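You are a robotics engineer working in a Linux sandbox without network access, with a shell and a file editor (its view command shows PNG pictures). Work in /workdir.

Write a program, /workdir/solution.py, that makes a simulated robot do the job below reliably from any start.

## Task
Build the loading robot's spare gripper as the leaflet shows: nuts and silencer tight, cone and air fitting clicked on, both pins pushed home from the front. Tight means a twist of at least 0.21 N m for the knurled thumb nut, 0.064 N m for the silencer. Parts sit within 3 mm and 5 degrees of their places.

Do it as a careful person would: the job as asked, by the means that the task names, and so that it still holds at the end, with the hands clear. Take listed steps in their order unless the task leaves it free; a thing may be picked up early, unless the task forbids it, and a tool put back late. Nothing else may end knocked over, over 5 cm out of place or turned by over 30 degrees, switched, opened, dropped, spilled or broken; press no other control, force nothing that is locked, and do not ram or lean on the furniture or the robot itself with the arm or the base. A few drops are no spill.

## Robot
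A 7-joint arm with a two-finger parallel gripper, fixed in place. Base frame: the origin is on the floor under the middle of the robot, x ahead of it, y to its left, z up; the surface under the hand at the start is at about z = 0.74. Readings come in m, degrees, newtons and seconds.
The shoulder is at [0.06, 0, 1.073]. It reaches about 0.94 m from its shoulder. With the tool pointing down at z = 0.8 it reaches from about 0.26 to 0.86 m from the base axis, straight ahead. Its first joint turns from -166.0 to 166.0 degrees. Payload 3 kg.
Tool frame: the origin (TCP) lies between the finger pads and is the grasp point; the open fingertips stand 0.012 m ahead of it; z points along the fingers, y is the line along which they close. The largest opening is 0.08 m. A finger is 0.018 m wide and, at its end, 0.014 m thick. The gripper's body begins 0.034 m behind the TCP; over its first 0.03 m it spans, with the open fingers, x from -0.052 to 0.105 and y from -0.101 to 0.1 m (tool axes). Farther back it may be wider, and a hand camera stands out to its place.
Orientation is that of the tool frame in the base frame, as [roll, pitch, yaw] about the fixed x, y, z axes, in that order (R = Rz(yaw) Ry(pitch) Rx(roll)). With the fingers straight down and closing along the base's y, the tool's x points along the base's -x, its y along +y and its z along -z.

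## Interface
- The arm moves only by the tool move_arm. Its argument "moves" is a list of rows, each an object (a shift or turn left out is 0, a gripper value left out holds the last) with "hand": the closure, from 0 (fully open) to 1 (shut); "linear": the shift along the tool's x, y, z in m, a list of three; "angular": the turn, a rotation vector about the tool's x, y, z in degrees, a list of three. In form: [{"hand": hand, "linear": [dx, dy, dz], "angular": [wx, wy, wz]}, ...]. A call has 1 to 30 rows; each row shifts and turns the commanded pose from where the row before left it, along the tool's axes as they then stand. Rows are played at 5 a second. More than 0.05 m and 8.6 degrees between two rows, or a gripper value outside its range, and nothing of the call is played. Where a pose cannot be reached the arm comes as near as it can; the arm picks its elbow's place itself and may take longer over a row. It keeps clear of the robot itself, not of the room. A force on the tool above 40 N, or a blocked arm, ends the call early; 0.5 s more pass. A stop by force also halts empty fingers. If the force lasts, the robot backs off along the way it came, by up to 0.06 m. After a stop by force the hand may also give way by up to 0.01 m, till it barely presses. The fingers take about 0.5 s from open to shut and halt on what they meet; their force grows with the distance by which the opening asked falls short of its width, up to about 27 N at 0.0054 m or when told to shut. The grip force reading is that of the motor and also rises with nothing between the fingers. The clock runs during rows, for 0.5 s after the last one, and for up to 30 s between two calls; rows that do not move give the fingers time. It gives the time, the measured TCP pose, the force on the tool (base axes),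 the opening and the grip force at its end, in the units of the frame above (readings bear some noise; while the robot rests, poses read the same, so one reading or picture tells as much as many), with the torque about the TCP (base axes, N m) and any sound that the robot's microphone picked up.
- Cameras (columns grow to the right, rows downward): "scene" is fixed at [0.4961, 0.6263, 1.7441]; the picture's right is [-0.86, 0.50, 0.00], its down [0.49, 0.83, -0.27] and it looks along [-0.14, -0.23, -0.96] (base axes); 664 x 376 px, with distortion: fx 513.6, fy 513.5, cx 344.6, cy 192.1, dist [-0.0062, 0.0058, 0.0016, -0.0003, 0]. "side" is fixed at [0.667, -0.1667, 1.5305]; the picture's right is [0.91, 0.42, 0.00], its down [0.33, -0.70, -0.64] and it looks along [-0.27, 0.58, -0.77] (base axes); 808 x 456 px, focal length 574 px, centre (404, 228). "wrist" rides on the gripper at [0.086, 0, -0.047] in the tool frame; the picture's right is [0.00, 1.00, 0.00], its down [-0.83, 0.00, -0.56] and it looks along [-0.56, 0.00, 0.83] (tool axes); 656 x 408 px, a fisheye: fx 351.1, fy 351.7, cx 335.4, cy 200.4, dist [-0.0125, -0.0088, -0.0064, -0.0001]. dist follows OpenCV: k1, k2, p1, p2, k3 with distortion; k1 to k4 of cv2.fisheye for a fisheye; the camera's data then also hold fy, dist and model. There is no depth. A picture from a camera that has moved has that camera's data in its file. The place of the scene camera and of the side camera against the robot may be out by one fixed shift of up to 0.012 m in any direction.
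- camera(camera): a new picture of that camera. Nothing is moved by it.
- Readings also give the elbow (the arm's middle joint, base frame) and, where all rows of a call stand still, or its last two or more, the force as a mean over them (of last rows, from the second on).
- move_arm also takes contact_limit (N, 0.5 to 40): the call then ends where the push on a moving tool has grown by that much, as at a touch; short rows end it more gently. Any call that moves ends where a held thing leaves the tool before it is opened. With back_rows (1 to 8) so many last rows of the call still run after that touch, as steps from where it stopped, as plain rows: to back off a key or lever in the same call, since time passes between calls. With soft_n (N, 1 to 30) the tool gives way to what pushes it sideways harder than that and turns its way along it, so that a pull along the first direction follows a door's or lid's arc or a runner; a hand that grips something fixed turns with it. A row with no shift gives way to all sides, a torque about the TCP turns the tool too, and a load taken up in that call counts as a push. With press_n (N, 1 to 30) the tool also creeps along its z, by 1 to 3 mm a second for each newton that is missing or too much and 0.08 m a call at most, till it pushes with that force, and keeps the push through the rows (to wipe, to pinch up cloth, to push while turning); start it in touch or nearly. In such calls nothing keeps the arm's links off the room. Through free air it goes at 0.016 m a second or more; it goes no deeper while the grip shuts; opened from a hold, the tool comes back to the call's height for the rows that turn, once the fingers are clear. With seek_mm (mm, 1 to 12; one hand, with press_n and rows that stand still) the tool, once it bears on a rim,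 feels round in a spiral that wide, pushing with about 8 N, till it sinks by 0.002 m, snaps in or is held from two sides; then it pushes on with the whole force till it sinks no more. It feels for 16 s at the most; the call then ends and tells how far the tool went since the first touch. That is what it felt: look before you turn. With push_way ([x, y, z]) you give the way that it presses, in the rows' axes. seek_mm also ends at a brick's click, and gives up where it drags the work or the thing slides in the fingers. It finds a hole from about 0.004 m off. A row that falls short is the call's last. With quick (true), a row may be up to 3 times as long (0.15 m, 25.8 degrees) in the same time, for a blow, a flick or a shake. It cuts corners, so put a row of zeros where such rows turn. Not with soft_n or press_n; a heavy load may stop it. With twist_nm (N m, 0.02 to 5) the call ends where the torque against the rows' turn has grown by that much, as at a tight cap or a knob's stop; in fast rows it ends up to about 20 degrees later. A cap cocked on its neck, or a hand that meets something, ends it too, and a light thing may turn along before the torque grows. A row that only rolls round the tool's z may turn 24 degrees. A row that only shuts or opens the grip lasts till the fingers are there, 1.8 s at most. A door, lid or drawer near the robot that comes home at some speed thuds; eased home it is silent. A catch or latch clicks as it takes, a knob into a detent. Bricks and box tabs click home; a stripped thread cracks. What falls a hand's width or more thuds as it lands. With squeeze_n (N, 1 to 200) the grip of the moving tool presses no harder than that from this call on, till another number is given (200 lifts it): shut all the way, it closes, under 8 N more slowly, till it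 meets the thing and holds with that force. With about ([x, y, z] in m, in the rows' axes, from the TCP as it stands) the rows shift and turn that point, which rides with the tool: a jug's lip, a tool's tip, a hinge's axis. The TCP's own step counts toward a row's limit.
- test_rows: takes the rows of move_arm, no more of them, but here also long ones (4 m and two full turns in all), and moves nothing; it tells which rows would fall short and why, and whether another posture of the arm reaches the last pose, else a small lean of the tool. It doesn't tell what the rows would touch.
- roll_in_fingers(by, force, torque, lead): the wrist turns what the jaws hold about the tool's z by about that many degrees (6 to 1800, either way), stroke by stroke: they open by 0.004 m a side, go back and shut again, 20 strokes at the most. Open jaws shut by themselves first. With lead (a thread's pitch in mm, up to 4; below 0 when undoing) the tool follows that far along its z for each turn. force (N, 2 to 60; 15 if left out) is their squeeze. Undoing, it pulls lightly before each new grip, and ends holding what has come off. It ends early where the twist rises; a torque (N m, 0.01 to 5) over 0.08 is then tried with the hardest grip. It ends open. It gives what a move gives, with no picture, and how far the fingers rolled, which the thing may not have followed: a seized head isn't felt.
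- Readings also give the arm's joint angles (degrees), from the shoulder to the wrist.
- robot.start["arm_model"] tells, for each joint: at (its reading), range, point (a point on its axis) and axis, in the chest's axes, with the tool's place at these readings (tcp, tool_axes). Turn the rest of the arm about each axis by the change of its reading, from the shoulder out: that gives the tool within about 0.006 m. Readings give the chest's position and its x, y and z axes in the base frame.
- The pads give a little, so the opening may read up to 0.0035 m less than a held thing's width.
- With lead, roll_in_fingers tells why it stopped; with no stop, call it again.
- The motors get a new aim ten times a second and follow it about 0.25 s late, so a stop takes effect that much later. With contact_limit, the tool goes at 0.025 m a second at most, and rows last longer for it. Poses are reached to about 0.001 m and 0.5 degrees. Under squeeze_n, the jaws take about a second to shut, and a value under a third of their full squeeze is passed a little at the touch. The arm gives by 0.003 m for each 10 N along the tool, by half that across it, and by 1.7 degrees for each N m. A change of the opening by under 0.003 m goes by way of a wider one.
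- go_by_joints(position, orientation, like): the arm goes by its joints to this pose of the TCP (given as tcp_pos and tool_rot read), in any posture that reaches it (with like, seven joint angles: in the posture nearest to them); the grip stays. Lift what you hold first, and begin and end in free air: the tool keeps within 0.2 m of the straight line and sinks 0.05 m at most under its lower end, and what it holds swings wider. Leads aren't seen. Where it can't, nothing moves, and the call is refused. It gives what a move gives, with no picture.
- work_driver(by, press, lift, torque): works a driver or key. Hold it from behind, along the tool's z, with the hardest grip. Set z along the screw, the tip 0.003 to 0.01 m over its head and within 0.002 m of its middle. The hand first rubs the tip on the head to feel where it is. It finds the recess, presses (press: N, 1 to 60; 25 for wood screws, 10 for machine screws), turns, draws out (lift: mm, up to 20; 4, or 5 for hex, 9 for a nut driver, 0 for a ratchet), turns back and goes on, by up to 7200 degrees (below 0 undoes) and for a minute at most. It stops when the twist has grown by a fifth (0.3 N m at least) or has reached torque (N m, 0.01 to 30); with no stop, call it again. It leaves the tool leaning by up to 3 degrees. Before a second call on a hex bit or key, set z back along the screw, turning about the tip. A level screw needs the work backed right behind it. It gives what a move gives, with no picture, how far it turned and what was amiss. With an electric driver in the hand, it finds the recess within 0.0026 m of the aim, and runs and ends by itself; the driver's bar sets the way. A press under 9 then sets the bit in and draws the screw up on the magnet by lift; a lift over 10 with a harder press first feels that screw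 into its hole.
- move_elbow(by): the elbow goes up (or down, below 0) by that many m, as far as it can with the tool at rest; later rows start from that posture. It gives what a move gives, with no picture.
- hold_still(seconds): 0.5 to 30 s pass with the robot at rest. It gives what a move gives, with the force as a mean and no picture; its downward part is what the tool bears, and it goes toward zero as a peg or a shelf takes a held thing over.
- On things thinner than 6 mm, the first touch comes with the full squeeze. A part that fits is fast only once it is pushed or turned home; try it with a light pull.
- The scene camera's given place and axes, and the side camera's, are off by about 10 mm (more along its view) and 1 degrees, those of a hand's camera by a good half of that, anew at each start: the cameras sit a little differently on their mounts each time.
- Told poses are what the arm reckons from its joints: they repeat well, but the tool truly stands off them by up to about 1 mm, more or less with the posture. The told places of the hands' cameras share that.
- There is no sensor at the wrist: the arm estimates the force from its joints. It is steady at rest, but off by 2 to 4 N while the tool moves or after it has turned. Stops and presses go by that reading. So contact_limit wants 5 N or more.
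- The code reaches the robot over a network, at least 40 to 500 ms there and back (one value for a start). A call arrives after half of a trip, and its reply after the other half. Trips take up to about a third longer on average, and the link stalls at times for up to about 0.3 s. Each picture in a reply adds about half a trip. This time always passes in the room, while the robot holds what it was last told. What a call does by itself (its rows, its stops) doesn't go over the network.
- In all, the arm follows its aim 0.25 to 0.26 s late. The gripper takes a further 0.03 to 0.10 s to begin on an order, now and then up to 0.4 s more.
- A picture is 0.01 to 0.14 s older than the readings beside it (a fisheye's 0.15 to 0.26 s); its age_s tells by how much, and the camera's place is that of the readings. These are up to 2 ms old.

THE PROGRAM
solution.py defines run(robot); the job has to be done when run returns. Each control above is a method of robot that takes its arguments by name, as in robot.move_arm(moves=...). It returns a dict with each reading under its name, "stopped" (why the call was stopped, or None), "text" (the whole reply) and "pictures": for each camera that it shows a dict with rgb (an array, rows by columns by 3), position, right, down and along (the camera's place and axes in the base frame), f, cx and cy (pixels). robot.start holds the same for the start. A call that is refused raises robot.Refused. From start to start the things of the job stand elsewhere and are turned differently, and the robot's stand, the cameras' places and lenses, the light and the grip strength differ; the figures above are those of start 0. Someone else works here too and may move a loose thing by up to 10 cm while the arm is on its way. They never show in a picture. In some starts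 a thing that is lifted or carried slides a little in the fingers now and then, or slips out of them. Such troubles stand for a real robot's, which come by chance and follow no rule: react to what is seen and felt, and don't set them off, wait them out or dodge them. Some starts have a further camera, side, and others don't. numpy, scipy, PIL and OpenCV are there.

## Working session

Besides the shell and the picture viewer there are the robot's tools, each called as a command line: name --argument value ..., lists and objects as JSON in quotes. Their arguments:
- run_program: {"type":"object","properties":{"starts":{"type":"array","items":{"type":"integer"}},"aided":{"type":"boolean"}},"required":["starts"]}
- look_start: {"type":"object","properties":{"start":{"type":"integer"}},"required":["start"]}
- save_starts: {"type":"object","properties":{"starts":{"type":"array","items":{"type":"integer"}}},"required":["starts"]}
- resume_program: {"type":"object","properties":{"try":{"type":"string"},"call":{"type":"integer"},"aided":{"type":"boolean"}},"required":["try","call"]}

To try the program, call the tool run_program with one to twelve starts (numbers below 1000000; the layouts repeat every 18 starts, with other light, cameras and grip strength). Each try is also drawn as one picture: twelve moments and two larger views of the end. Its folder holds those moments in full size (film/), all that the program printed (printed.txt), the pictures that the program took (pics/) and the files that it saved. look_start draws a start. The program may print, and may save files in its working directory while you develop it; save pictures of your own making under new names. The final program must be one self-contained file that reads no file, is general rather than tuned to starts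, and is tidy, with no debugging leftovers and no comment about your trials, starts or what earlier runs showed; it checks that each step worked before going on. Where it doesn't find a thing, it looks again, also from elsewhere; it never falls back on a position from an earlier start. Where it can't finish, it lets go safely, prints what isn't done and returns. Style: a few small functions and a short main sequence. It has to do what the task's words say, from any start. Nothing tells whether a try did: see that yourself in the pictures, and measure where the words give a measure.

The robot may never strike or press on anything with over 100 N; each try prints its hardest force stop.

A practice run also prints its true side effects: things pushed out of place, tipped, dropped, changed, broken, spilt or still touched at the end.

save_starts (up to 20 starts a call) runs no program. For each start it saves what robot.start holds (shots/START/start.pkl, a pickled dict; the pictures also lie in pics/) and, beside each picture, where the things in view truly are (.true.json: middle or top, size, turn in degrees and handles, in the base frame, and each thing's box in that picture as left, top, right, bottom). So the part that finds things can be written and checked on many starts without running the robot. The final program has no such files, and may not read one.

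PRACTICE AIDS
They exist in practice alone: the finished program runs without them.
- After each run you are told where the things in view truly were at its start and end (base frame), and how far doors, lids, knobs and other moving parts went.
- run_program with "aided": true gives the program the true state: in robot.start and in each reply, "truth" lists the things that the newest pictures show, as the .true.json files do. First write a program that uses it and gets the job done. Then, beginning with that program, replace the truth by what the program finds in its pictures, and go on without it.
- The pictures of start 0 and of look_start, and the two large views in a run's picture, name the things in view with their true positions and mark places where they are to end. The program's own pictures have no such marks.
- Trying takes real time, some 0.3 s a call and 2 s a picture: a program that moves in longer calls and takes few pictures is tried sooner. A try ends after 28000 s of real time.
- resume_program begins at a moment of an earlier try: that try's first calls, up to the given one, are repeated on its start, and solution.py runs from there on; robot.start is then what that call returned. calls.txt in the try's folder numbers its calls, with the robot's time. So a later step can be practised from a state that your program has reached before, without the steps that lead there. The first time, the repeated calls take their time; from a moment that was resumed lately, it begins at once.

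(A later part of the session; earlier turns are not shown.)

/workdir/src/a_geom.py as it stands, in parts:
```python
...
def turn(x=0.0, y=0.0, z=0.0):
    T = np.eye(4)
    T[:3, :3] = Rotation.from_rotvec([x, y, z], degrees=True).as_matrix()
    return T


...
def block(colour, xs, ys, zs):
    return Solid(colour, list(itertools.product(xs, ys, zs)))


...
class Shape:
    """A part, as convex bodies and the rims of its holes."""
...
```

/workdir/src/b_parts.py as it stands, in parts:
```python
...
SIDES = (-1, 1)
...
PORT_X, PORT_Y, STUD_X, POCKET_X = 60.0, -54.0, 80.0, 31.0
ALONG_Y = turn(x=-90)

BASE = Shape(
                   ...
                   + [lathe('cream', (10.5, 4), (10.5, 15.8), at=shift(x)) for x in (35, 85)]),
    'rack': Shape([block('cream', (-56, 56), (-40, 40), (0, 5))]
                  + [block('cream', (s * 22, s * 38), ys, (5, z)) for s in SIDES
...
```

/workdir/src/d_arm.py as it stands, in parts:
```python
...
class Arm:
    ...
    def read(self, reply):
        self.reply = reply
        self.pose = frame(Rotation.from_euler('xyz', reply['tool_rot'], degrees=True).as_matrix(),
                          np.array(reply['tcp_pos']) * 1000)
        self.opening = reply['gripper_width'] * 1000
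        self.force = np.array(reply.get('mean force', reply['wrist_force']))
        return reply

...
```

```bash
cd /workdir; cat dev/rec.py dev/tools.py dev/build.sh dev/e4.py dev/e5.py dev/e7.py; cat /tmp/t7.py
```

```text
import pickle as _pk, time as _tm
class Rec:
    """dev wrapper: logs calls and stores wrist pictures"""
    def __init__(s, r): s.r = r; s.start = r.start; s.Refused = r.Refused; s.n = 0; s.k = 0; s.last = r.start; s.truth = r.start.get('truth'); s.log = open('log.txt', 'w')
    def __getattr__(s, name):
        def f(**kw):
            o = getattr(s.r, name)(**kw); s.k += 1
            if o.get('truth'): s.truth = o['truth']
            if 'tcp_pos' in o: s.last = o
            if name == 'camera':
                _pk.dump({'pic': o['pictures'][kw['camera']], 'o': {k: v for k, v in s.last.items() if k != 'pictures'}, 'truth': o.get('truth'), 'call': s.k}, open('v%03d.pkl' % s.n, 'wb')); 
                s.log.write(f'#{s.k} picture v{s.n:03d}\n'); s.n += 1
            else:
                lines = [l for l in o['text'].split('\n') if not l.startswith(('chest', 'elbow', 'joints allow'))]
                s.log.write(f"#{s.k} {name} n={len(kw.get('moves', []))} { {k: v for k, v in kw.items() if k != 'moves'} } " + ' | '.join(lines) + '\n')
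            s.log.flush()
            return o
        return f
import glob,pickle,sys,time,json,os
sys.path.insert(0,'/workdir/dev')
for _f in sorted(glob.glob('/workdir/src/[a-z]_*.py')): exec(compile(open(_f).read(),_f,'exec'))
from mont import mont
np.set_printoptions(suppress=True,precision=2,linewidth=170)
def raw(run,k): return pickle.load(open(f'/workdir/runs/{run}/v{k:03d}.pkl','rb'))
def view(run,k,mount=np.eye(4)):
    d=raw(run,k); return View(d['pic'],d['o']['gripper_width']*1000,mount)
def bgr(v): return np.clip(v.rgb[...,::-1],0,255).astype('uint8').copy()
def overlay(v,items,scale=2,box=None):
    im=cv2.resize(bgr(v),None,fx=scale,fy=scale,interpolation=cv2.INTER_CUBIC); U=[]
    for s,T in items:
        idx,o,u,n=v.outline(s,inv(v.pose)@T); U.append(u)
        for p,oo in zip(u,o): cv2.circle(im,tuple(int(a) for a in (p+.5)*scale*16-8),12,(0,255,255) if oo else (255,0,255),-1,cv2.LINE_AA,4)
    if box:
        c=(U[0].min(0)+U[0].max(0))/2*scale; c=np.clip(c,box//2,np.array(im.shape[1::-1])-box//2).astype(int)
        im=im[c[1]-box//2:c[1]+box//2,c[0]-box//2:c[0]+box//2]
    return im
#!/bin/bash
# build.sh [extra dev files...]
cd /workdir; cat src/[a-y]_*.py "$@" > solution.py; python3 -c "import ast;ast.parse(open('solution.py').read())"
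def run(robot):
    robot = Rec(robot); t0 = _tm.time()
    arm = Arm(robot)
    base = search_base(arm)
    views = circle_base(arm, base)
    b, m = calibrate(views, base); print('5 views', gap(np.eye(4), b).round(2), gap(np.eye(4), m).round(2))
    views += sweep(arm, base)
    base, arm.mount = calibrate(views, base); print('all', gap(np.eye(4), base).round(2), gap(np.eye(4), arm.mount).round(2))
    _pk.dump((base, arm.mount, robot.n), open('cal.pkl', 'wb'))
    print('real', _tm.time() - t0, _tm.strftime('%H:%M:%S'))

class Thing:
    def __init__(s, kind, pose): s.kind, s.pose, s.built = kind, pose, False
    @property
    def shape(s): return SHAPES[s.kind]
KIND = {'seal collar': 'collar', 'cylinder barrel': 'barrel', 'piston': 'piston', 'return spring': 'spring', 'gripper head': 'head', 'rod bush': 'bush',
        'gripper jaw': 'jaw', 'lock pin': 'pin', 'jaw pad': 'pad', 'drive cone': 'cone', 'knurled thumb nut': 'nut', 'air fitting': 'fitting'}
def from_truth(t):
    k = KIND[t['name']]; T = shift(*np.array(t['centre']) * 1000) @ turn(z=t['yaw'])
    if k == 'pin': T = T @ turn(x=-90 - t['tilt'] * 0.4) @ turn(z=90)
    return Thing(k, T @ shift(*-SHAPES[k].middle))
STEPS = [('fitting', shift(-60, -54, -8.8), 9), ('silencer', shift(60, -54, -8.8), 9), ('collar', shift(), 18), ('barrel', shift(z=8), 10), ('piston', shift(z=17.5), 49),
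         ('spring', shift(z=72), 58), ('head', shift(z=67), 63), ('nut', shift(-80, 0, 80.7), 10), ('nut', shift(80, 0, 80.7), 10), ('bush', shift(z=68.7), 61), ('cone', shift(z=115), 15),
         ('jaw', shift(-31, 0, 81), 22), ('jaw', shift(31, 0, 81), 22), ('pin', shift(-31, -48.5, 92) @ turn(x=-90) @ turn(z=90), 48), ('pin', shift(31, -48.5, 92) @ turn(x=-90) @ turn(z=90), 48),
         ('pad', shift(-31, 0, 136), 30), ('pad', shift(31, 0, 136), 30)]
def f(T): return gap(np.eye(4), T).round(1)
class Job:
    def obstacles(s, but): return np.vstack([carry(s.base, BASE.skin)] + [carry(t.pose, t.shape.skin) for t in s.things if t is not but])
def refine(thing, views):
    up = thing.kind in FLAT_SIDED or thing.kind == 'pin'
    c = carry(thing.pose, thing.shape.middle); P = thing.pose
    mk = lambda x: shift(*c) @ nudge(x) @ shift(*-c) @ P
    x, share = fit(lambda x: [(v, thing.shape, inv(v.pose) @ mk(x)) for v in views], [4, 4, .1 if thing.kind != 'pin' else .5, .02, .02, 4 if up else .01], (6, 4, 3, 2, 1.5, 1.5))
    thing.pose = mk(x); print('  refine', x.round(2), round(share, 2))
def in_hand(arm, thing, held):
    v = arm.look(); C = inv(CAMERA @ arm.mount)
    x, share = fit(lambda x: [(v, thing.shape, C @ nudge(x) @ held)], [1.5, 1, 1.5, 1, 2, 1], (6, 4, 3, 2, 1.5, 1.5))
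    print('  in hand', x.round(2), round(share, 2)); return nudge(x) @ held
def say(robot, tag):
    r = robot.last
    print('  ', tag, '#%d' % robot.k, 't', r['t'], 'w', r['gripper_width'], 'F', r['wrist_force'], 'M', r['wrist_torque'], [l for l in r['text'].split('\n') if not l.startswith(('t:', 'tcp', 'tool', 'wrist', 'grip', 'joint', 'elbow', 'chest', 'mean'))])
def truth_of(robot, job, thing):
    if not robot.truth: return
    c = carry(thing.pose, thing.shape.middle)
    L = [t for t in robot.truth if KIND.get(t['name']) == thing.kind]
    if L:
        t = min(L, key=lambda t: norm(np.array(t['centre']) * 1000 - c))
        print('   truth', carry(inv(job.base), np.array(t['centre']) * 1000).round(1), 'foot/top', (np.array(t['foot_top_z']) * 1000 - job.base[2, 3]).round(1), 'tilt', t['tilt'], 'yaw', round(wrap(t['yaw'] - heading(job.base[:3, 0]))), 'mine', carry(inv(job.base), c).round(1))
def step(robot, arm, job, kind, seat, depth):
    base = job.base; floor = base[2, 3] + BENCH; seat = base @ seat
    thing = [t for t in job.things if t.kind == kind and not t.built][0]
    obs = job.obstacles(thing); top = obs[:, 2].max(); print(kind, '#%d' % robot.k)
    def plan():
        o1, o2 = near(obs, thing.pose), near(obs, seat)
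        G = sorted([(strain(T) + crowding(T, w + SLACK, o1, floor) + lift / 4, T, w) for T, w, lift in grips(thing, floor)], key=lambda g: g[0])
        best = []
        for c, T, w in G[:120]:
            if not np.isfinite(c) or best and c > min(b[0] for b in best): break
            P = placings(kind, inv(T) @ thing.pose, w, seat, depth, o2, floor)
            if P: best.append((c + P[0][0], T, w, P[0][1]))
        return min(best, key=lambda b: b[0])
    c, T, w, end = plan(); G = inv(thing.pose) @ T
    print('  plan', round(c, 2), 'lean', lean(T).round(), 'roll', wrist_roll(T).round(), 'w', w, 'place lean', lean(end @ G).round(), 'roll', wrist_roll(end @ G).round())
    arm.grip(80)
    arm.travel(T @ shift(z=-max(55, thing.shape.middle[2] * 2 - GRIPS[kind][0][0][2] + 30)), top + 30)
    refine(thing, [arm.look()]); truth_of(robot, job, thing)
    T = thing.pose @ G
    arm.grip(w + SLACK)
    arm.move(T @ shift(z=-25)); arm.move(T, step=5, rest=1, contact_limit=8); arm.settle(T)
    arm.grip(0, 200); arm.move(rest=2); say(robot, 'gripped')
    held = inv(arm.pose) @ thing.pose
    held = shift(y=-carry(held, GRIPS[kind][0][0])[1]) @ held
    hang = T[2, 3] - carry(thing.pose, thing.shape.corners)[:, 2].min()
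    arm.move(shift(z=20) @ arm.aim, step=10)
    arm.travel(drawn_back(kind, end, depth + 15) @ inv(held), top + max(hang, 12) + 15)
    held = in_hand(arm, thing, held); thing.pose = arm.pose @ held; truth_of(robot, job, thing)
    goal = lambda by: drawn_back(kind, end, by) @ inv(held)
    left = lambda: gap(end, arm.pose @ held)[:3].round(1)
    arm.move(goal(depth + 3), rest=1); arm.settle(goal(depth + 3)); print('  over', left())
    arm.move(goal(-3), step=2, rest=1, contact_limit=6); print('  left', left()); say(robot, 'in')
    way = (inv(arm.aim) @ end)[:3, 2] * (1 if kind == 'pin' else -1)
    if kind not in ('spring',):
        arm.move(rest=10, press_n=6 if kind in ('nut', 'silencer') else 15, push_way=way.round(4).tolist()); print('  pressed', left()); say(robot, 'press')
    if abs(left()[2]) > (3 if kind not in ('nut', 'silencer') else 10.5):
        arm.move(rest=5, press_n=12, push_way=way.round(4).tolist(), seek_mm=3); print('  sought', left()); say(robot, 'seek')
    thing.pose = arm.pose @ held
    if kind in ('nut', 'silencer'):
        arm.look(); truth_of(robot, job, thing)
        for i in range(12):
            arm.read(robot.roll_in_fingers(by=360, force=12, torque=0.09 if kind == 'silencer' else 0.28, lead=1.25)); arm.aim = arm.pose
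            print('  rolled', left(), 'roll', wrist_roll(arm.pose).round()); say(robot, 'roll')
            if 'twist' in arm.reply['text'] or 'tight' in arm.reply['text'] or arm.reply['stopped']: break
        thing.pose = end
    arm.grip(w + 6); say(robot, 'open')
    arm.move(shift(z=30) @ arm.aim, step=8); thing.built = True
    arm.move(raised(arm.aim, job.obstacles(None)[:, 2].max() + 25), rest=1); arm.grip(80)
    arm.look(); truth_of(robot, job, thing)
    if kind == 'spring': thing.pose = base @ shift(z=31.5)
def run(robot):
    robot = Rec(robot); arm = Arm(robot); job = Job(); T0 = robot.truth
    base = search_base(arm); views = circle_base(arm, base) + sweep(arm, base)
    job.base, arm.mount = calibrate(views, base); print(f(job.base), f(arm.mount))
    _pk.dump((job.base, arm.mount, robot.n), open('cal.pkl', 'wb'))
    job.things = [from_truth(t) for t in T0] + [Thing('silencer', job.base @ shift(350, 75, -25)), Thing('stand', job.base @ shift(265, 75, BENCH)), Thing('rack', job.base @ shift(220, -128, BENCH))]
    for s in STEPS:
        try: step(robot, arm, job, *s)
        except Exception as e:
            import traceback; traceback.print_exc(); break
    for c in ('side', 'scene'): robot.camera(camera=c)
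    if 1:
        p = robot.start['pictures']['side']; c = np.array(p['position']) * 1000 + np.array(p['along']) * 450

def mz(arm): return round(float(np.array(arm.reply['wrist_torque']) @ arm.pose[:3, 2]), 3)
def heard(arm): return ([l for l in arm.reply['text'].split('\n') if l.startswith('heard')], (arm.reply['stopped'] or '')[:40])
def fetch(robot, arm, job, kind, seat, depth, yaw=None, tilt=0, spot=None, lift=0):
    base = job.base; floor = base[2, 3] + BENCH; seat = base @ seat
    thing = [t for t in job.things if t.kind == kind and not t.built][0]
    obs = job.obstacles(thing); top = obs[:, 2].max(); print(kind, '#%d' % robot.k)
    o1, o2 = near(obs, thing.pose), near(obs, seat)
    G = sorted([(strain(T) + crowding(T, w + SLACK, o1, floor) + lf / 4, T, w) for T, w, lf in grips(thing, floor) if abs(lean(T) - tilt) < 4 and lf >= lift], key=lambda g: g[0])
    best = []
    for c, T, w in G[:40]:
        if not np.isfinite(c) or best and c > min(b[0] for b in best): break
        P = placings(kind, inv(T) @ thing.pose, w, seat, depth, o2, floor)
        if P: best.append((c + P[0][0], T, w, P[0][1]))
    c, T, w, end = min(best, key=lambda b: b[0]); G = inv(thing.pose) @ T
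    if yaw is not None: end = seat @ turn(z=yaw - heading(-(inv(base) @ seat @ G)[:3, 0]))
    arm.grip(80)
    arm.travel(T @ shift(z=-max(55, thing.shape.middle[2] * 2 - GRIPS[kind][0][0][2] + 30)), top + 30)
    refine(thing, [arm.look()])
    T = thing.pose @ G
    arm.grip(w + SLACK)
    arm.move(T @ shift(z=-25)); arm.move(T, step=5, rest=1, contact_limit=8); arm.settle(T)
    arm.grip(0, 200); arm.move(rest=2); say(robot, 'gripped')
    held = inv(arm.pose) @ thing.pose
    held = shift(y=-carry(held, GRIPS[kind][0][0])[1]) @ held
    hang = T[2, 3] - carry(thing.pose, thing.shape.corners)[:, 2].min()
    arm.move(shift(z=20) @ arm.aim, step=10)
    arm.travel(drawn_back(kind, end, depth + 8) @ inv(held), top + max(hang, 12) + 15)
    held = in_hand(arm, thing, held); thing.pose = arm.pose @ held; truth_of(robot, job, thing)
    goal = lambda by: drawn_back(kind, end, by) @ inv(held)
    left = lambda: gap(end, arm.pose @ held)[:3].round(1)
    arm.move(goal(depth + 3), rest=1); arm.settle(goal(depth + 3)); print('  over', left())
    return thing, end, held, w, goal, left
def put(robot, arm, job, kind, seat, depth, ok, **kw):
    thing, end, held, w, goal, left = fetch(robot, arm, job, kind, seat, depth, **kw)
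    arm.move(goal(ok - 5), step=2, rest=1, contact_limit=6); print('  left', left()); say(robot, 'in')
    way = (inv(arm.aim) @ end)[:3, 2] * (1 if kind == 'pin' else -1)
    if abs(left()[2]) > ok:
        arm.move(rest=5, press_n=9, push_way=way.round(4).tolist(), seek_mm=3); print('  sought', left()); say(robot, 'seek')
    thing.pose = end; thing.built = True
    return thing, end, held, w, goal, left
def away(robot, arm, job, thing, w):
    arm.grip(w + 6); arm.move(shift(z=30) @ arm.aim, step=8)
    arm.move(raised(arm.aim, job.obstacles(None)[:, 2].max() + 25), rest=1); arm.grip(80); arm.look(); truth_of(robot, job, thing)
def tz(robot, job, thing):
    c = carry(thing.pose, thing.shape.middle)
    L = [t for t in robot.truth or [] if KIND.get(t['name'], t['name']) == thing.kind and norm(np.array(t['centre']) * 1000 - c) < 20]
    return [(round(t['foot_top_z'][0] * 1000 - job.base[2, 3], 1), t['yaw']) for t in L]
def screw(robot, arm, job, thing, w, n, per, squeezes, zf):
    T0 = arm.pose.copy(); arm.look(); print('  start', tz(robot, job, thing), 'noise', [(arm.move(rest=2), mz(arm))[1] for _ in range(5)])
    sq = iter(squeezes); force = next(sq); total = 0; last = None
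    for k in range(50 if n < 5 else 20):
        M = []
        for i in range(n):
            opt = dict(press_n=5) if k == 0 else {}
            arm.move(arm.aim @ turn(z=per), rest=1, **opt); M.append(mz(arm))
            if heard(arm) != ([], ''): M.append(heard(arm))
        if k == 0:
            z0 = arm.pose[2, 3]; f0 = arm.force[2]; arm.move(shift(z=2.5) @ arm.aim, rest=3); print('  pull', round(arm.pose[2, 3] - z0, 2), round(f0, 1), arm.force.round(1)); arm.move(shift(z=-2.5) @ arm.aim, rest=1)
            T0[2, 3] = max(arm.pose[2, 3] - 3, zf)
        g = arm.reply['grip_force']; F = arm.force.round(1); wd = arm.opening
        arm.grip(w + 6); m_open = mz(arm)
        arm.move(T0, rest=1); arm.look(); now = tz(robot, job, thing)
        print('  k', k, 'sq', force, 'g', g, 'w', round(wd, 1), 'M', M, 'open', m_open, 'back', mz(arm), 'F', F, now, 't', robot.last['t'], flush=True)
        mm = [m for m in M if isinstance(m, float)]
        if k > 1 and (last or min(mm[1:]) < min(base_m) - 0.08 or max(mm[1:]) > max(base_m) + 0.08):
            last = True; force = next(sq, None)
            if force is None: break
        if k == 1: base_m = mm[1:]
        arm.grip(0, force); arm.move(rest=2)
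def run(robot):
    robot = Rec(robot); arm = Arm(robot); job = Job(); T0 = robot.truth
    base = search_base(arm); views = circle_base(arm, base)
    job.base, arm.mount = calibrate(views, base); print(f(job.base), f(arm.mount))
    job.things = [from_truth(t) for t in T0] + [Thing('silencer', job.base @ shift(350, 75, -25)), Thing('stand', job.base @ shift(265, 75, BENCH)), Thing('rack', job.base @ shift(220, -128, BENCH))]
    try:
        if job.base[1, 3] < 200:
            thing, end, held, w, goal, left = put(robot, arm, job, 'silencer', shift(60, -54, -8.8), 9, 8.3, yaw=-92)
            screw(robot, arm, job, thing, w, 4, 16, (6, 6, 10, 15, 22, 200, 200), job.base[2, 3] + 19); away(robot, arm, job, thing, w)
            return
        thing, end, held, w, goal, left = put(robot, arm, job, 'head', shift(z=67.3), 24, 3); away(robot, arm, job, thing, w)
        thing, end, held, w, goal, left = put(robot, arm, job, 'nut', shift(-80, 0, 81.3), 10, 8, yaw=90 + 45 + 100)
        screw(robot, arm, job, thing, w, 8, 24, (8, 8, 12, 16, 22, 200, 200), job.base[2, 3] + 103); away(robot, arm, job, thing, w)
        thing, end, held, w, goal, left = put(robot, arm, job, 'jaw', shift(31, 0, 81.3), 22, 3); away(robot, arm, job, thing, w)
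        seat = shift(31, -48.5, 92.3) @ turn(x=-90) @ turn(z=90)
        thing, end, held, w, goal, left = fetch(robot, arm, job, 'pin', seat, 48, tilt=20, lift=3)
        arm.move(goal(14), step=2, rest=1, contact_limit=6); print('  left', left()); say(robot, 'in')
        way = (inv(arm.aim) @ end)[:3, 2].round(4).tolist()
        if left()[2] < -16: arm.move(rest=5, press_n=9, push_way=way, seek_mm=3); print('  sought', left()); say(robot, 'seek')
        thing.pose = arm.pose @ held; arm.grip(w + 8); arm.move(arm.aim @ shift(z=-40), rest=1); arm.look(); truth_of(robot, job, thing); arm.grip(0, 200)
        P = lambda y: job.base @ hand_at((31, y - 13, 92.3 + 7), 90, 20)
        arm.move(P(-48.5 - 25), rest=1); arm.move(P(-48.5 + 2), step=1.5, rest=1, contact_limit=6); say(robot, 'push'); print(f(inv(job.base) @ arm.pose))
        for F in (8, 14, 20, 28):
            arm.move(rest=10, press_n=F, push_way=(inv(arm.aim) @ job.base)[:3, 1].round(4).tolist()); say(robot, 'press'); print(f(inv(job.base) @ arm.pose))
        thing.pose = end; thing.built = True; arm.move(P(-70)); away(robot, arm, job, thing, w)
    except Exception: 
        import traceback; traceback.print_exc()
exec(open('dev/tools.py').read())
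import copy
def seam(a,b,normal):
    a,b=np.array(a,float),np.array(b,float); n=int(norm(b-a)/1.0)
    return np.array([[a+(b-a)*(i+.5)/n,unit(b-a),normal,0*X] for i in range(n)])
tiny=block('',(-200,-199),(0,1),(0,1))
def S(a,b): return Shape([tiny],[seam(a,b,X)])
ims=[]
for run in ['005_start0','005_start3','005_start7','005_start12','006_start1','006_start17']:
    base,mount,n=pickle.load(open(f'runs/{run}/cal.pkl','rb'))
    V=[view(run,k,mount) for k in range(1,15)]
    for v in V: v.free[:]=1
    C=inv(CAMERA@mount); out=[]
    for s in SIDES:
        w=raw(run,1)['o']['gripper_width']*500
        for a,b,d in (((9,s*(w+9.5),-5),(9,s*(w+9.5),11),Y*s),((9,s*(w+3),12),(9,s*(w+9),12),Z),((9,s*(w+14),-5),(9,s*(w+14),11),Y*s)):
            sh=S(a,b)
            x,share=fit(lambda x:[(v,sh,C@shift(*(d*x[0]))) for v in V],[3],(5,3,2,1.5))
            out+=[x[0]]
    print(run,np.array(out).round(2),gap(np.eye(4),mount).round(1))
    v=V[3]; im=cv2.resize(bgr(v),None,fx=4,fy=4,interpolation=cv2.INTER_CUBIC)
    for s in SIDES:
      for P in itertools.product((-9,9),(s*w,s*(w+9.5),s*(w+14)),(12,-6)):
        u=v.pixels(carry(C,P)); cv2.circle(im,tuple(((u+.5)*4).astype(int)),3,(0,0,255) if P[0]>0 else (0,255,255),-1)
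    ims.append(np.hstack([im[1050:1550,400:950],im[1050:1550,1750:2300]]))
mont(ims[2:],'/tmp/m.png',2,scale=0.8)
```

```bash
cd /workdir; cat dev/e8.py dev/e9.py dev/show.sh dev/mont.py; ls shots/0 shots/0/pics; cat shots/0/pics/*scene.true.json | head -c 2500; ls runs/005_start3
```

```text
def mavg(arm, n=4):
    return round(float(np.mean([(arm.move(rest=2), mz(arm))[1] for _ in range(n)])), 3)
def tru(robot, name, p):
    L = [t for t in robot.truth or [] if name in t['name'] and norm(np.array(t['centre']) * 1000 - p) < 40]
    return [(t['foot_top_z'][0], t['yaw']) for t in L]
def clutch(robot, arm, T0, w, name, squeezes, by=45):
    for sq in squeezes:
        arm.move(T0 @ turn(z=-0), rest=1); arm.grip(0, sq); arm.move(rest=4); g0 = arm.reply['grip_force']; m0 = mavg(arm, 2)
        arm.move(*[T0 @ turn(z=a) for a in np.arange(7.5, by + 1, 7.5)], rest=2); h = heard(arm); m1 = mavg(arm); g1 = arm.reply['grip_force']; F = arm.force.round(1); wd = arm.opening
        arm.grip(w + 6); m2 = mavg(arm); arm.move(T0, rest=1); arm.look()
        print('sq', sq, 'g', g0, g1, 'w', round(wd, 1), 'M', m0, m1, m2, 'held', round(m2 - m1, 3), F, h, tru(robot, name, T0[:3, 3]), flush=True)
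def steps(robot, arm, T0, w, name, n):
    arm.move(T0, rest=1); arm.grip(0, 200); arm.move(rest=4); print('m0', mavg(arm, 2))
    for a in np.arange(1, n + 1) * 4:
        arm.move(T0 @ turn(z=a), rest=2); h = heard(arm); m = mavg(arm, 2); arm.look()
        print(a, round(gap(T0, arm.pose)[5], 1), m, h, arm.reply['grip_force'], round(arm.opening, 1), tru(robot, name, T0[:3, 3]), flush=True)
    arm.grip(w + 6); print('open', mavg(arm))
def run(robot):
    robot = Rec(robot); arm = Arm(robot)
    if robot.start['t'] > 100:
        T0 = hand_at((393.4, 547.6, 873), heading(-arm.pose[:3, 0]) - 40)
        arm.grip(40); arm.move(T0, rest=1); arm.grip(35)
        clutch(robot, arm, T0, 28.8, 'nut', (5, 5, 8, 8, 12, 12, 16, 16, 20, 20, 25, 25))
        steps(robot, arm, T0, 28.8, 'nut', 16)
        clutch(robot, arm, T0, 28.8, 'nut', (200, 200, 200), 90)
        return
    job = Job(); TT = robot.truth
    base = search_base(arm); views = circle_base(arm, base)
    job.base, arm.mount = calibrate(views, base); print(f(job.base), f(arm.mount))
    job.things = [from_truth(t) for t in TT] + [Thing('silencer', job.base @ shift(350, 75, -25)), Thing('stand', job.base @ shift(265, 75, BENCH)), Thing('rack', job.base @ shift(220, -128, BENCH))]
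    thing, end, held, w, goal, left = put(robot, arm, job, 'silencer', shift(60, -54, -8.8), 9, 8.3, yaw=-92)
    arm.move(arm.aim @ turn(z=32), arm.aim @ turn(z=64), rest=1, press_n=5); print(left(), heard(arm))
    z0 = arm.pose[2, 3]; f0 = arm.force[2]; arm.move(shift(z=3) @ arm.aim, rest=3); print('  pull', round(arm.pose[2, 3] - z0, 2), round(f0, 1), arm.force.round(1)); arm.move(shift(z=-3) @ arm.aim, rest=1)
    arm.grip(23); T0 = job.base @ hand_at((60, -54, 20), -92); arm.move(T0, rest=1); arm.settle(T0)
    r = lambda a: {'angular': [0, 0, a]}
    stroke = [{'hand': 1}] + [r(21.5)] * 3 + [{}, {'hand': 1 - 23 / 80}] + [r(-21.5)] * 3 + [{}]
    z = 7.5
    for k in range(16):
        arm.read(robot.move_arm(moves=stroke * 3, squeeze_n=6)); v = arm.look()
        x, share = fit(lambda x: [(v, thing.shape, inv(v.pose) @ end @ shift(x[0], x[1], z + x[2]))], [.3, .3, 3]); dz = x[2]; z += dz
        print(k, round(z, 2), round(share, 2), x.round(1), heard(arm), robot.last['t'], tru(robot, 'silencer', T0[:3, 3]), flush=True)
        if k > 3 and abs(dz) < 0.12 and z < 2: break
    clutch(robot, arm, T0, 17, 'silencer', (5, 8, 8, 12, 12, 16, 16, 20, 20, 25, 25), 60)
    steps(robot, arm, T0, 17, 'silencer', 15)
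    clutch(robot, arm, T0, 17, 'silencer', (200, 200, 200), 60)

def run(robot):
    robot = Rec(robot); arm = Arm(robot)
    T0 = hand_at((393.4, 547.6, 873), heading(-arm.pose[:3, 0]) - 40)
    arm.grip(40); arm.move(T0, rest=1); arm.grip(35)
    def tw(nm, per, sq, by=48):
        if sq: arm.grip(0, sq); arm.move(rest=2)
        arm.read(robot.move_arm(moves=[{'angular': [0, 0, per]}] * int(by / per), twist_nm=nm)); a = gap(T0, arm.pose)[5]; s = arm.reply['stopped']
        if s and not hasattr(tw, 'x'): print(s); tw.x = 1
        arm.aim = arm.pose if s else T0 @ turn(z=by)
        if sq: arm.grip(35)
        arm.move(T0, rest=1)
        return round(a) if s else '-'
    for sq in (200, 0):
        for per in (4, 16):
            for nm in (0.15, 0.2, 0.25, 0.3, 0.4, 0.5, 0.6, 0.8):
                if sq == 0 and nm > 0.4: continue
                print(sq, per, nm, [tw(nm, per, sq) for _ in range(4)], end=' ')
                if sq: arm.look(); print(tru(robot, 'nut', T0[:3, 3])[0][1], end='')
                print(flush=True)
#!/bin/bash
sed -e "s/'hardest press of base, trunk or arm so far: [0-9]* N',\? \?//; s/'stops so far: [^']*',\? \?//; s/; the commanded pose[^]]*//; s/the force on the tool changed by as much as was asked/CONTACT/; s/it sank and bears again, or is held from two sides/SANK/; s/the tool went since the first touch/went/; s/ M \[[^]]*\]//; s/foot\/top \[[^]]*\]//" "$@" | cut -c1-230
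import sys, cv2, numpy as np
def mont(files, out, cols=2, w=None, scale=None):
    ims=[cv2.imread(f) if isinstance(f,str) else f for f in files]
    if w: ims=[cv2.resize(i,(w,int(i.shape[0]*w/i.shape[1])),interpolation=cv2.INTER_AREA if w<i.shape[1] else cv2.INTER_CUBIC) for i in ims]
    if scale: ims=[cv2.resize(i,None,fx=scale,fy=scale,interpolation=cv2.INTER_CUBIC) for i in ims]
    H=max(i.shape[0] for i in ims); W=max(i.shape[1] for i in ims)
    rows=(len(ims)+cols-1)//cols
    o=np.zeros((rows*H,cols*W,3),np.uint8)
    for k,i in enumerate(ims):
        o[k//cols*H:k//cols*H+i.shape[0],k%cols*W:k%cols*W+i.shape[1]]=i
    cv2.imwrite(out,o)
if __name__=='__main__':
    mont(sys.argv[3:],sys.argv[1],int(sys.argv[2]))
shots/0:
pics
start.pkl

shots/0/pics:
000_scene.json
000_scene.png
000_scene.true.json
000_side.json
000_side.png
000_side.true.json
000_wrist.json
000_wrist.png
000_wrist.true.json
{"time_s": 0.0, "things": [{"name": "seal collar", "centre": [0.194, 0.629, 0.744], "size": [0.051, 0.051, 0.008], "yaw": -111.0, "tilt": 0, "foot_top_z": [0.74, 0.748], "box": [463, 242, 490, 270]}, {"name": "cylinder barrel", "centre": [0.245, 0.49, 0.769], "size": [0.047, 0.047, 0.058], "yaw": 55.0, "tilt": 0, "foot_top_z": [0.74, 0.798], "box": [406, 190, 433, 220]}, {"name": "piston", "centre": [0.196, 0.409, 0.796], "size": [0.037, 0.037, 0.112], "yaw": 138.0, "tilt": 0, "foot_top_z": [0.74, 0.852], "box": [409, 140, 427, 170]}, {"name": "return spring", "centre": [0.294, 0.675, 0.756], "size": [0.021, 0.02, 0.032], "yaw": -70.0, "tilt": 0, "foot_top_z": [0.74, 0.772], "box": [440, 296, 454, 309]}, {"name": "gripper head", "centre": [0.297, 0.286, 0.758], "size": [0.192, 0.044, 0.036], "yaw": -42.0, "tilt": 0, "foot_top_z": [0.74, 0.776], "box": [292, 114, 337, 143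]}, {"name": "rod bush", "centre": [0.335, 0.54, 0.759], "size": [0.025, 0.025, 0.038], "yaw": -78.0, "tilt": 0, "foot_top_z": [0.74, 0.778], "box": [384, 243, 398, 258]}, {"name": "gripper jaw", "centre": [0.53, 0.47, 0.782], "size": [0.012, 0.032, 0.085], "yaw": -171.0, "tilt": 0, "foot_top_z": [0.74, 0.825], "box": [271, 257, 289, 278]}, {"name": "lock pin", "centre": [0.459, 0.163, 0.756], "size": [0.016, 0.074, 0.016], "yaw": -45.0, "tilt": 5, "foot_top_z": [0.747, 0.765], "box": [235, 103, 251, 137]}, {"name": "jaw pad", "centre": [0.462, 0.572, 0.757], "size": [0.017, 0.041, 0.034], "yaw": -108.0, "tilt": 0, "foot_top_z": [0.74, 0.774], "box": [329, 293, 353, 308]}, {"name": "gripper jaw", "centre": [0.665, 0.347, 0.745], "size": [0.012, 0.032, 0.085], "yaw": -139.0, "tilt": 92, "foot_top_z": [0.738, 0.753], "box": [172, 227, 204, 275]}, {"name": "lock pin", "centre": [0.502, 0.121, 0.756], "size": [0.016, 0.074, 0.016], "yaw": -45.0, "tilt": 5, "foot_top_z": [0.747, 0.765], "box": [207, 96, 222, 131]}, {"name": "jaw pad", "centre": [0.557, 0.229, 0.757], "size": [0.017, 0.041, 0.034], "yaw": -160.0, "tilt": 0, "foot_top_z": [0.74, 0.774], "box": [199, 159, 224, 182]}, {"name": "drive cone", "centre": [0.317, 0.615, 0.754], "size": [0.025, 0.025, 0.028], "yaw": -50.0, "tilt": 0, "foot_top_z": [0.74, 0.768], "box": [412, 274, 426, 289]}, {"name": "knurled thumb nut", "centre": [0.129, 0.432, 0.75], "size": [0.029, 0.029, 0.021], "yaw": -36.0, "tilt": 0, "foot_top_z": [0.74, 0.761], "box": [442, 146, 458, 161]}, {"name": "knurled thumb nut", "centre": [0.148, 0.546, 0.75], "size": [0.0cal.pkl
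calls.txt
film
film.png
log.txt
pics
printed.txt
solution.py
v000.pkl
v001.pkl
v002.pkl
v003.pkl
v004.pkl
v005.pkl
v006.pkl
v007.pkl
v008.pkl
v009.pkl
v010.pkl
v011.pkl
v012.pkl
v013.pkl
v014.pkl
```

View /workdir/start0/pics/000_scene.png

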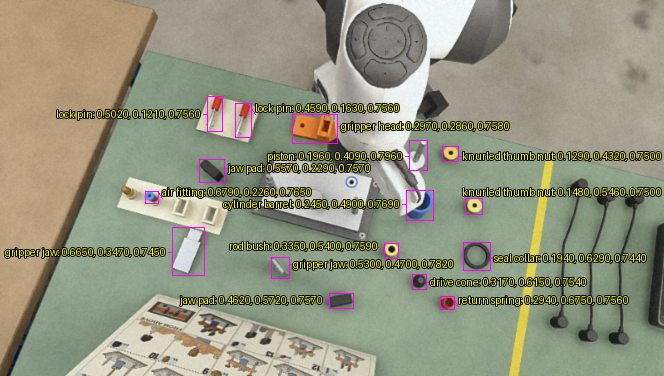

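```bash
cd /workdir; python3 - <<'E'
import re
s=open('src/b_parts.py').read()
s=s.replace("ALONG_Y = turn(x=-90)\n","")
old=s[s.index("    'rack': Shape("):s.index("}\nFLAT_SIDED")]
new="""    'rack': Shape([block('cream', (-56, 56), (-40, 40), (0, 8))]
                  + [block('cream', (s * 22, s * 38), (19, 28), (8, 13)) for s in SIDES]
                  + [block('cream', (x - 1.5, x + 1.5), (-30, -16), (8, 10.5)) for x in (-37.5, -22.5, 22.5, 37.5)]),
"""
s=s.replace(old,new); open('src/b_parts.py','w').write(s)
E
dev/build.sh dev/rec.py dev/e4.py
```

```text
(no output)
```

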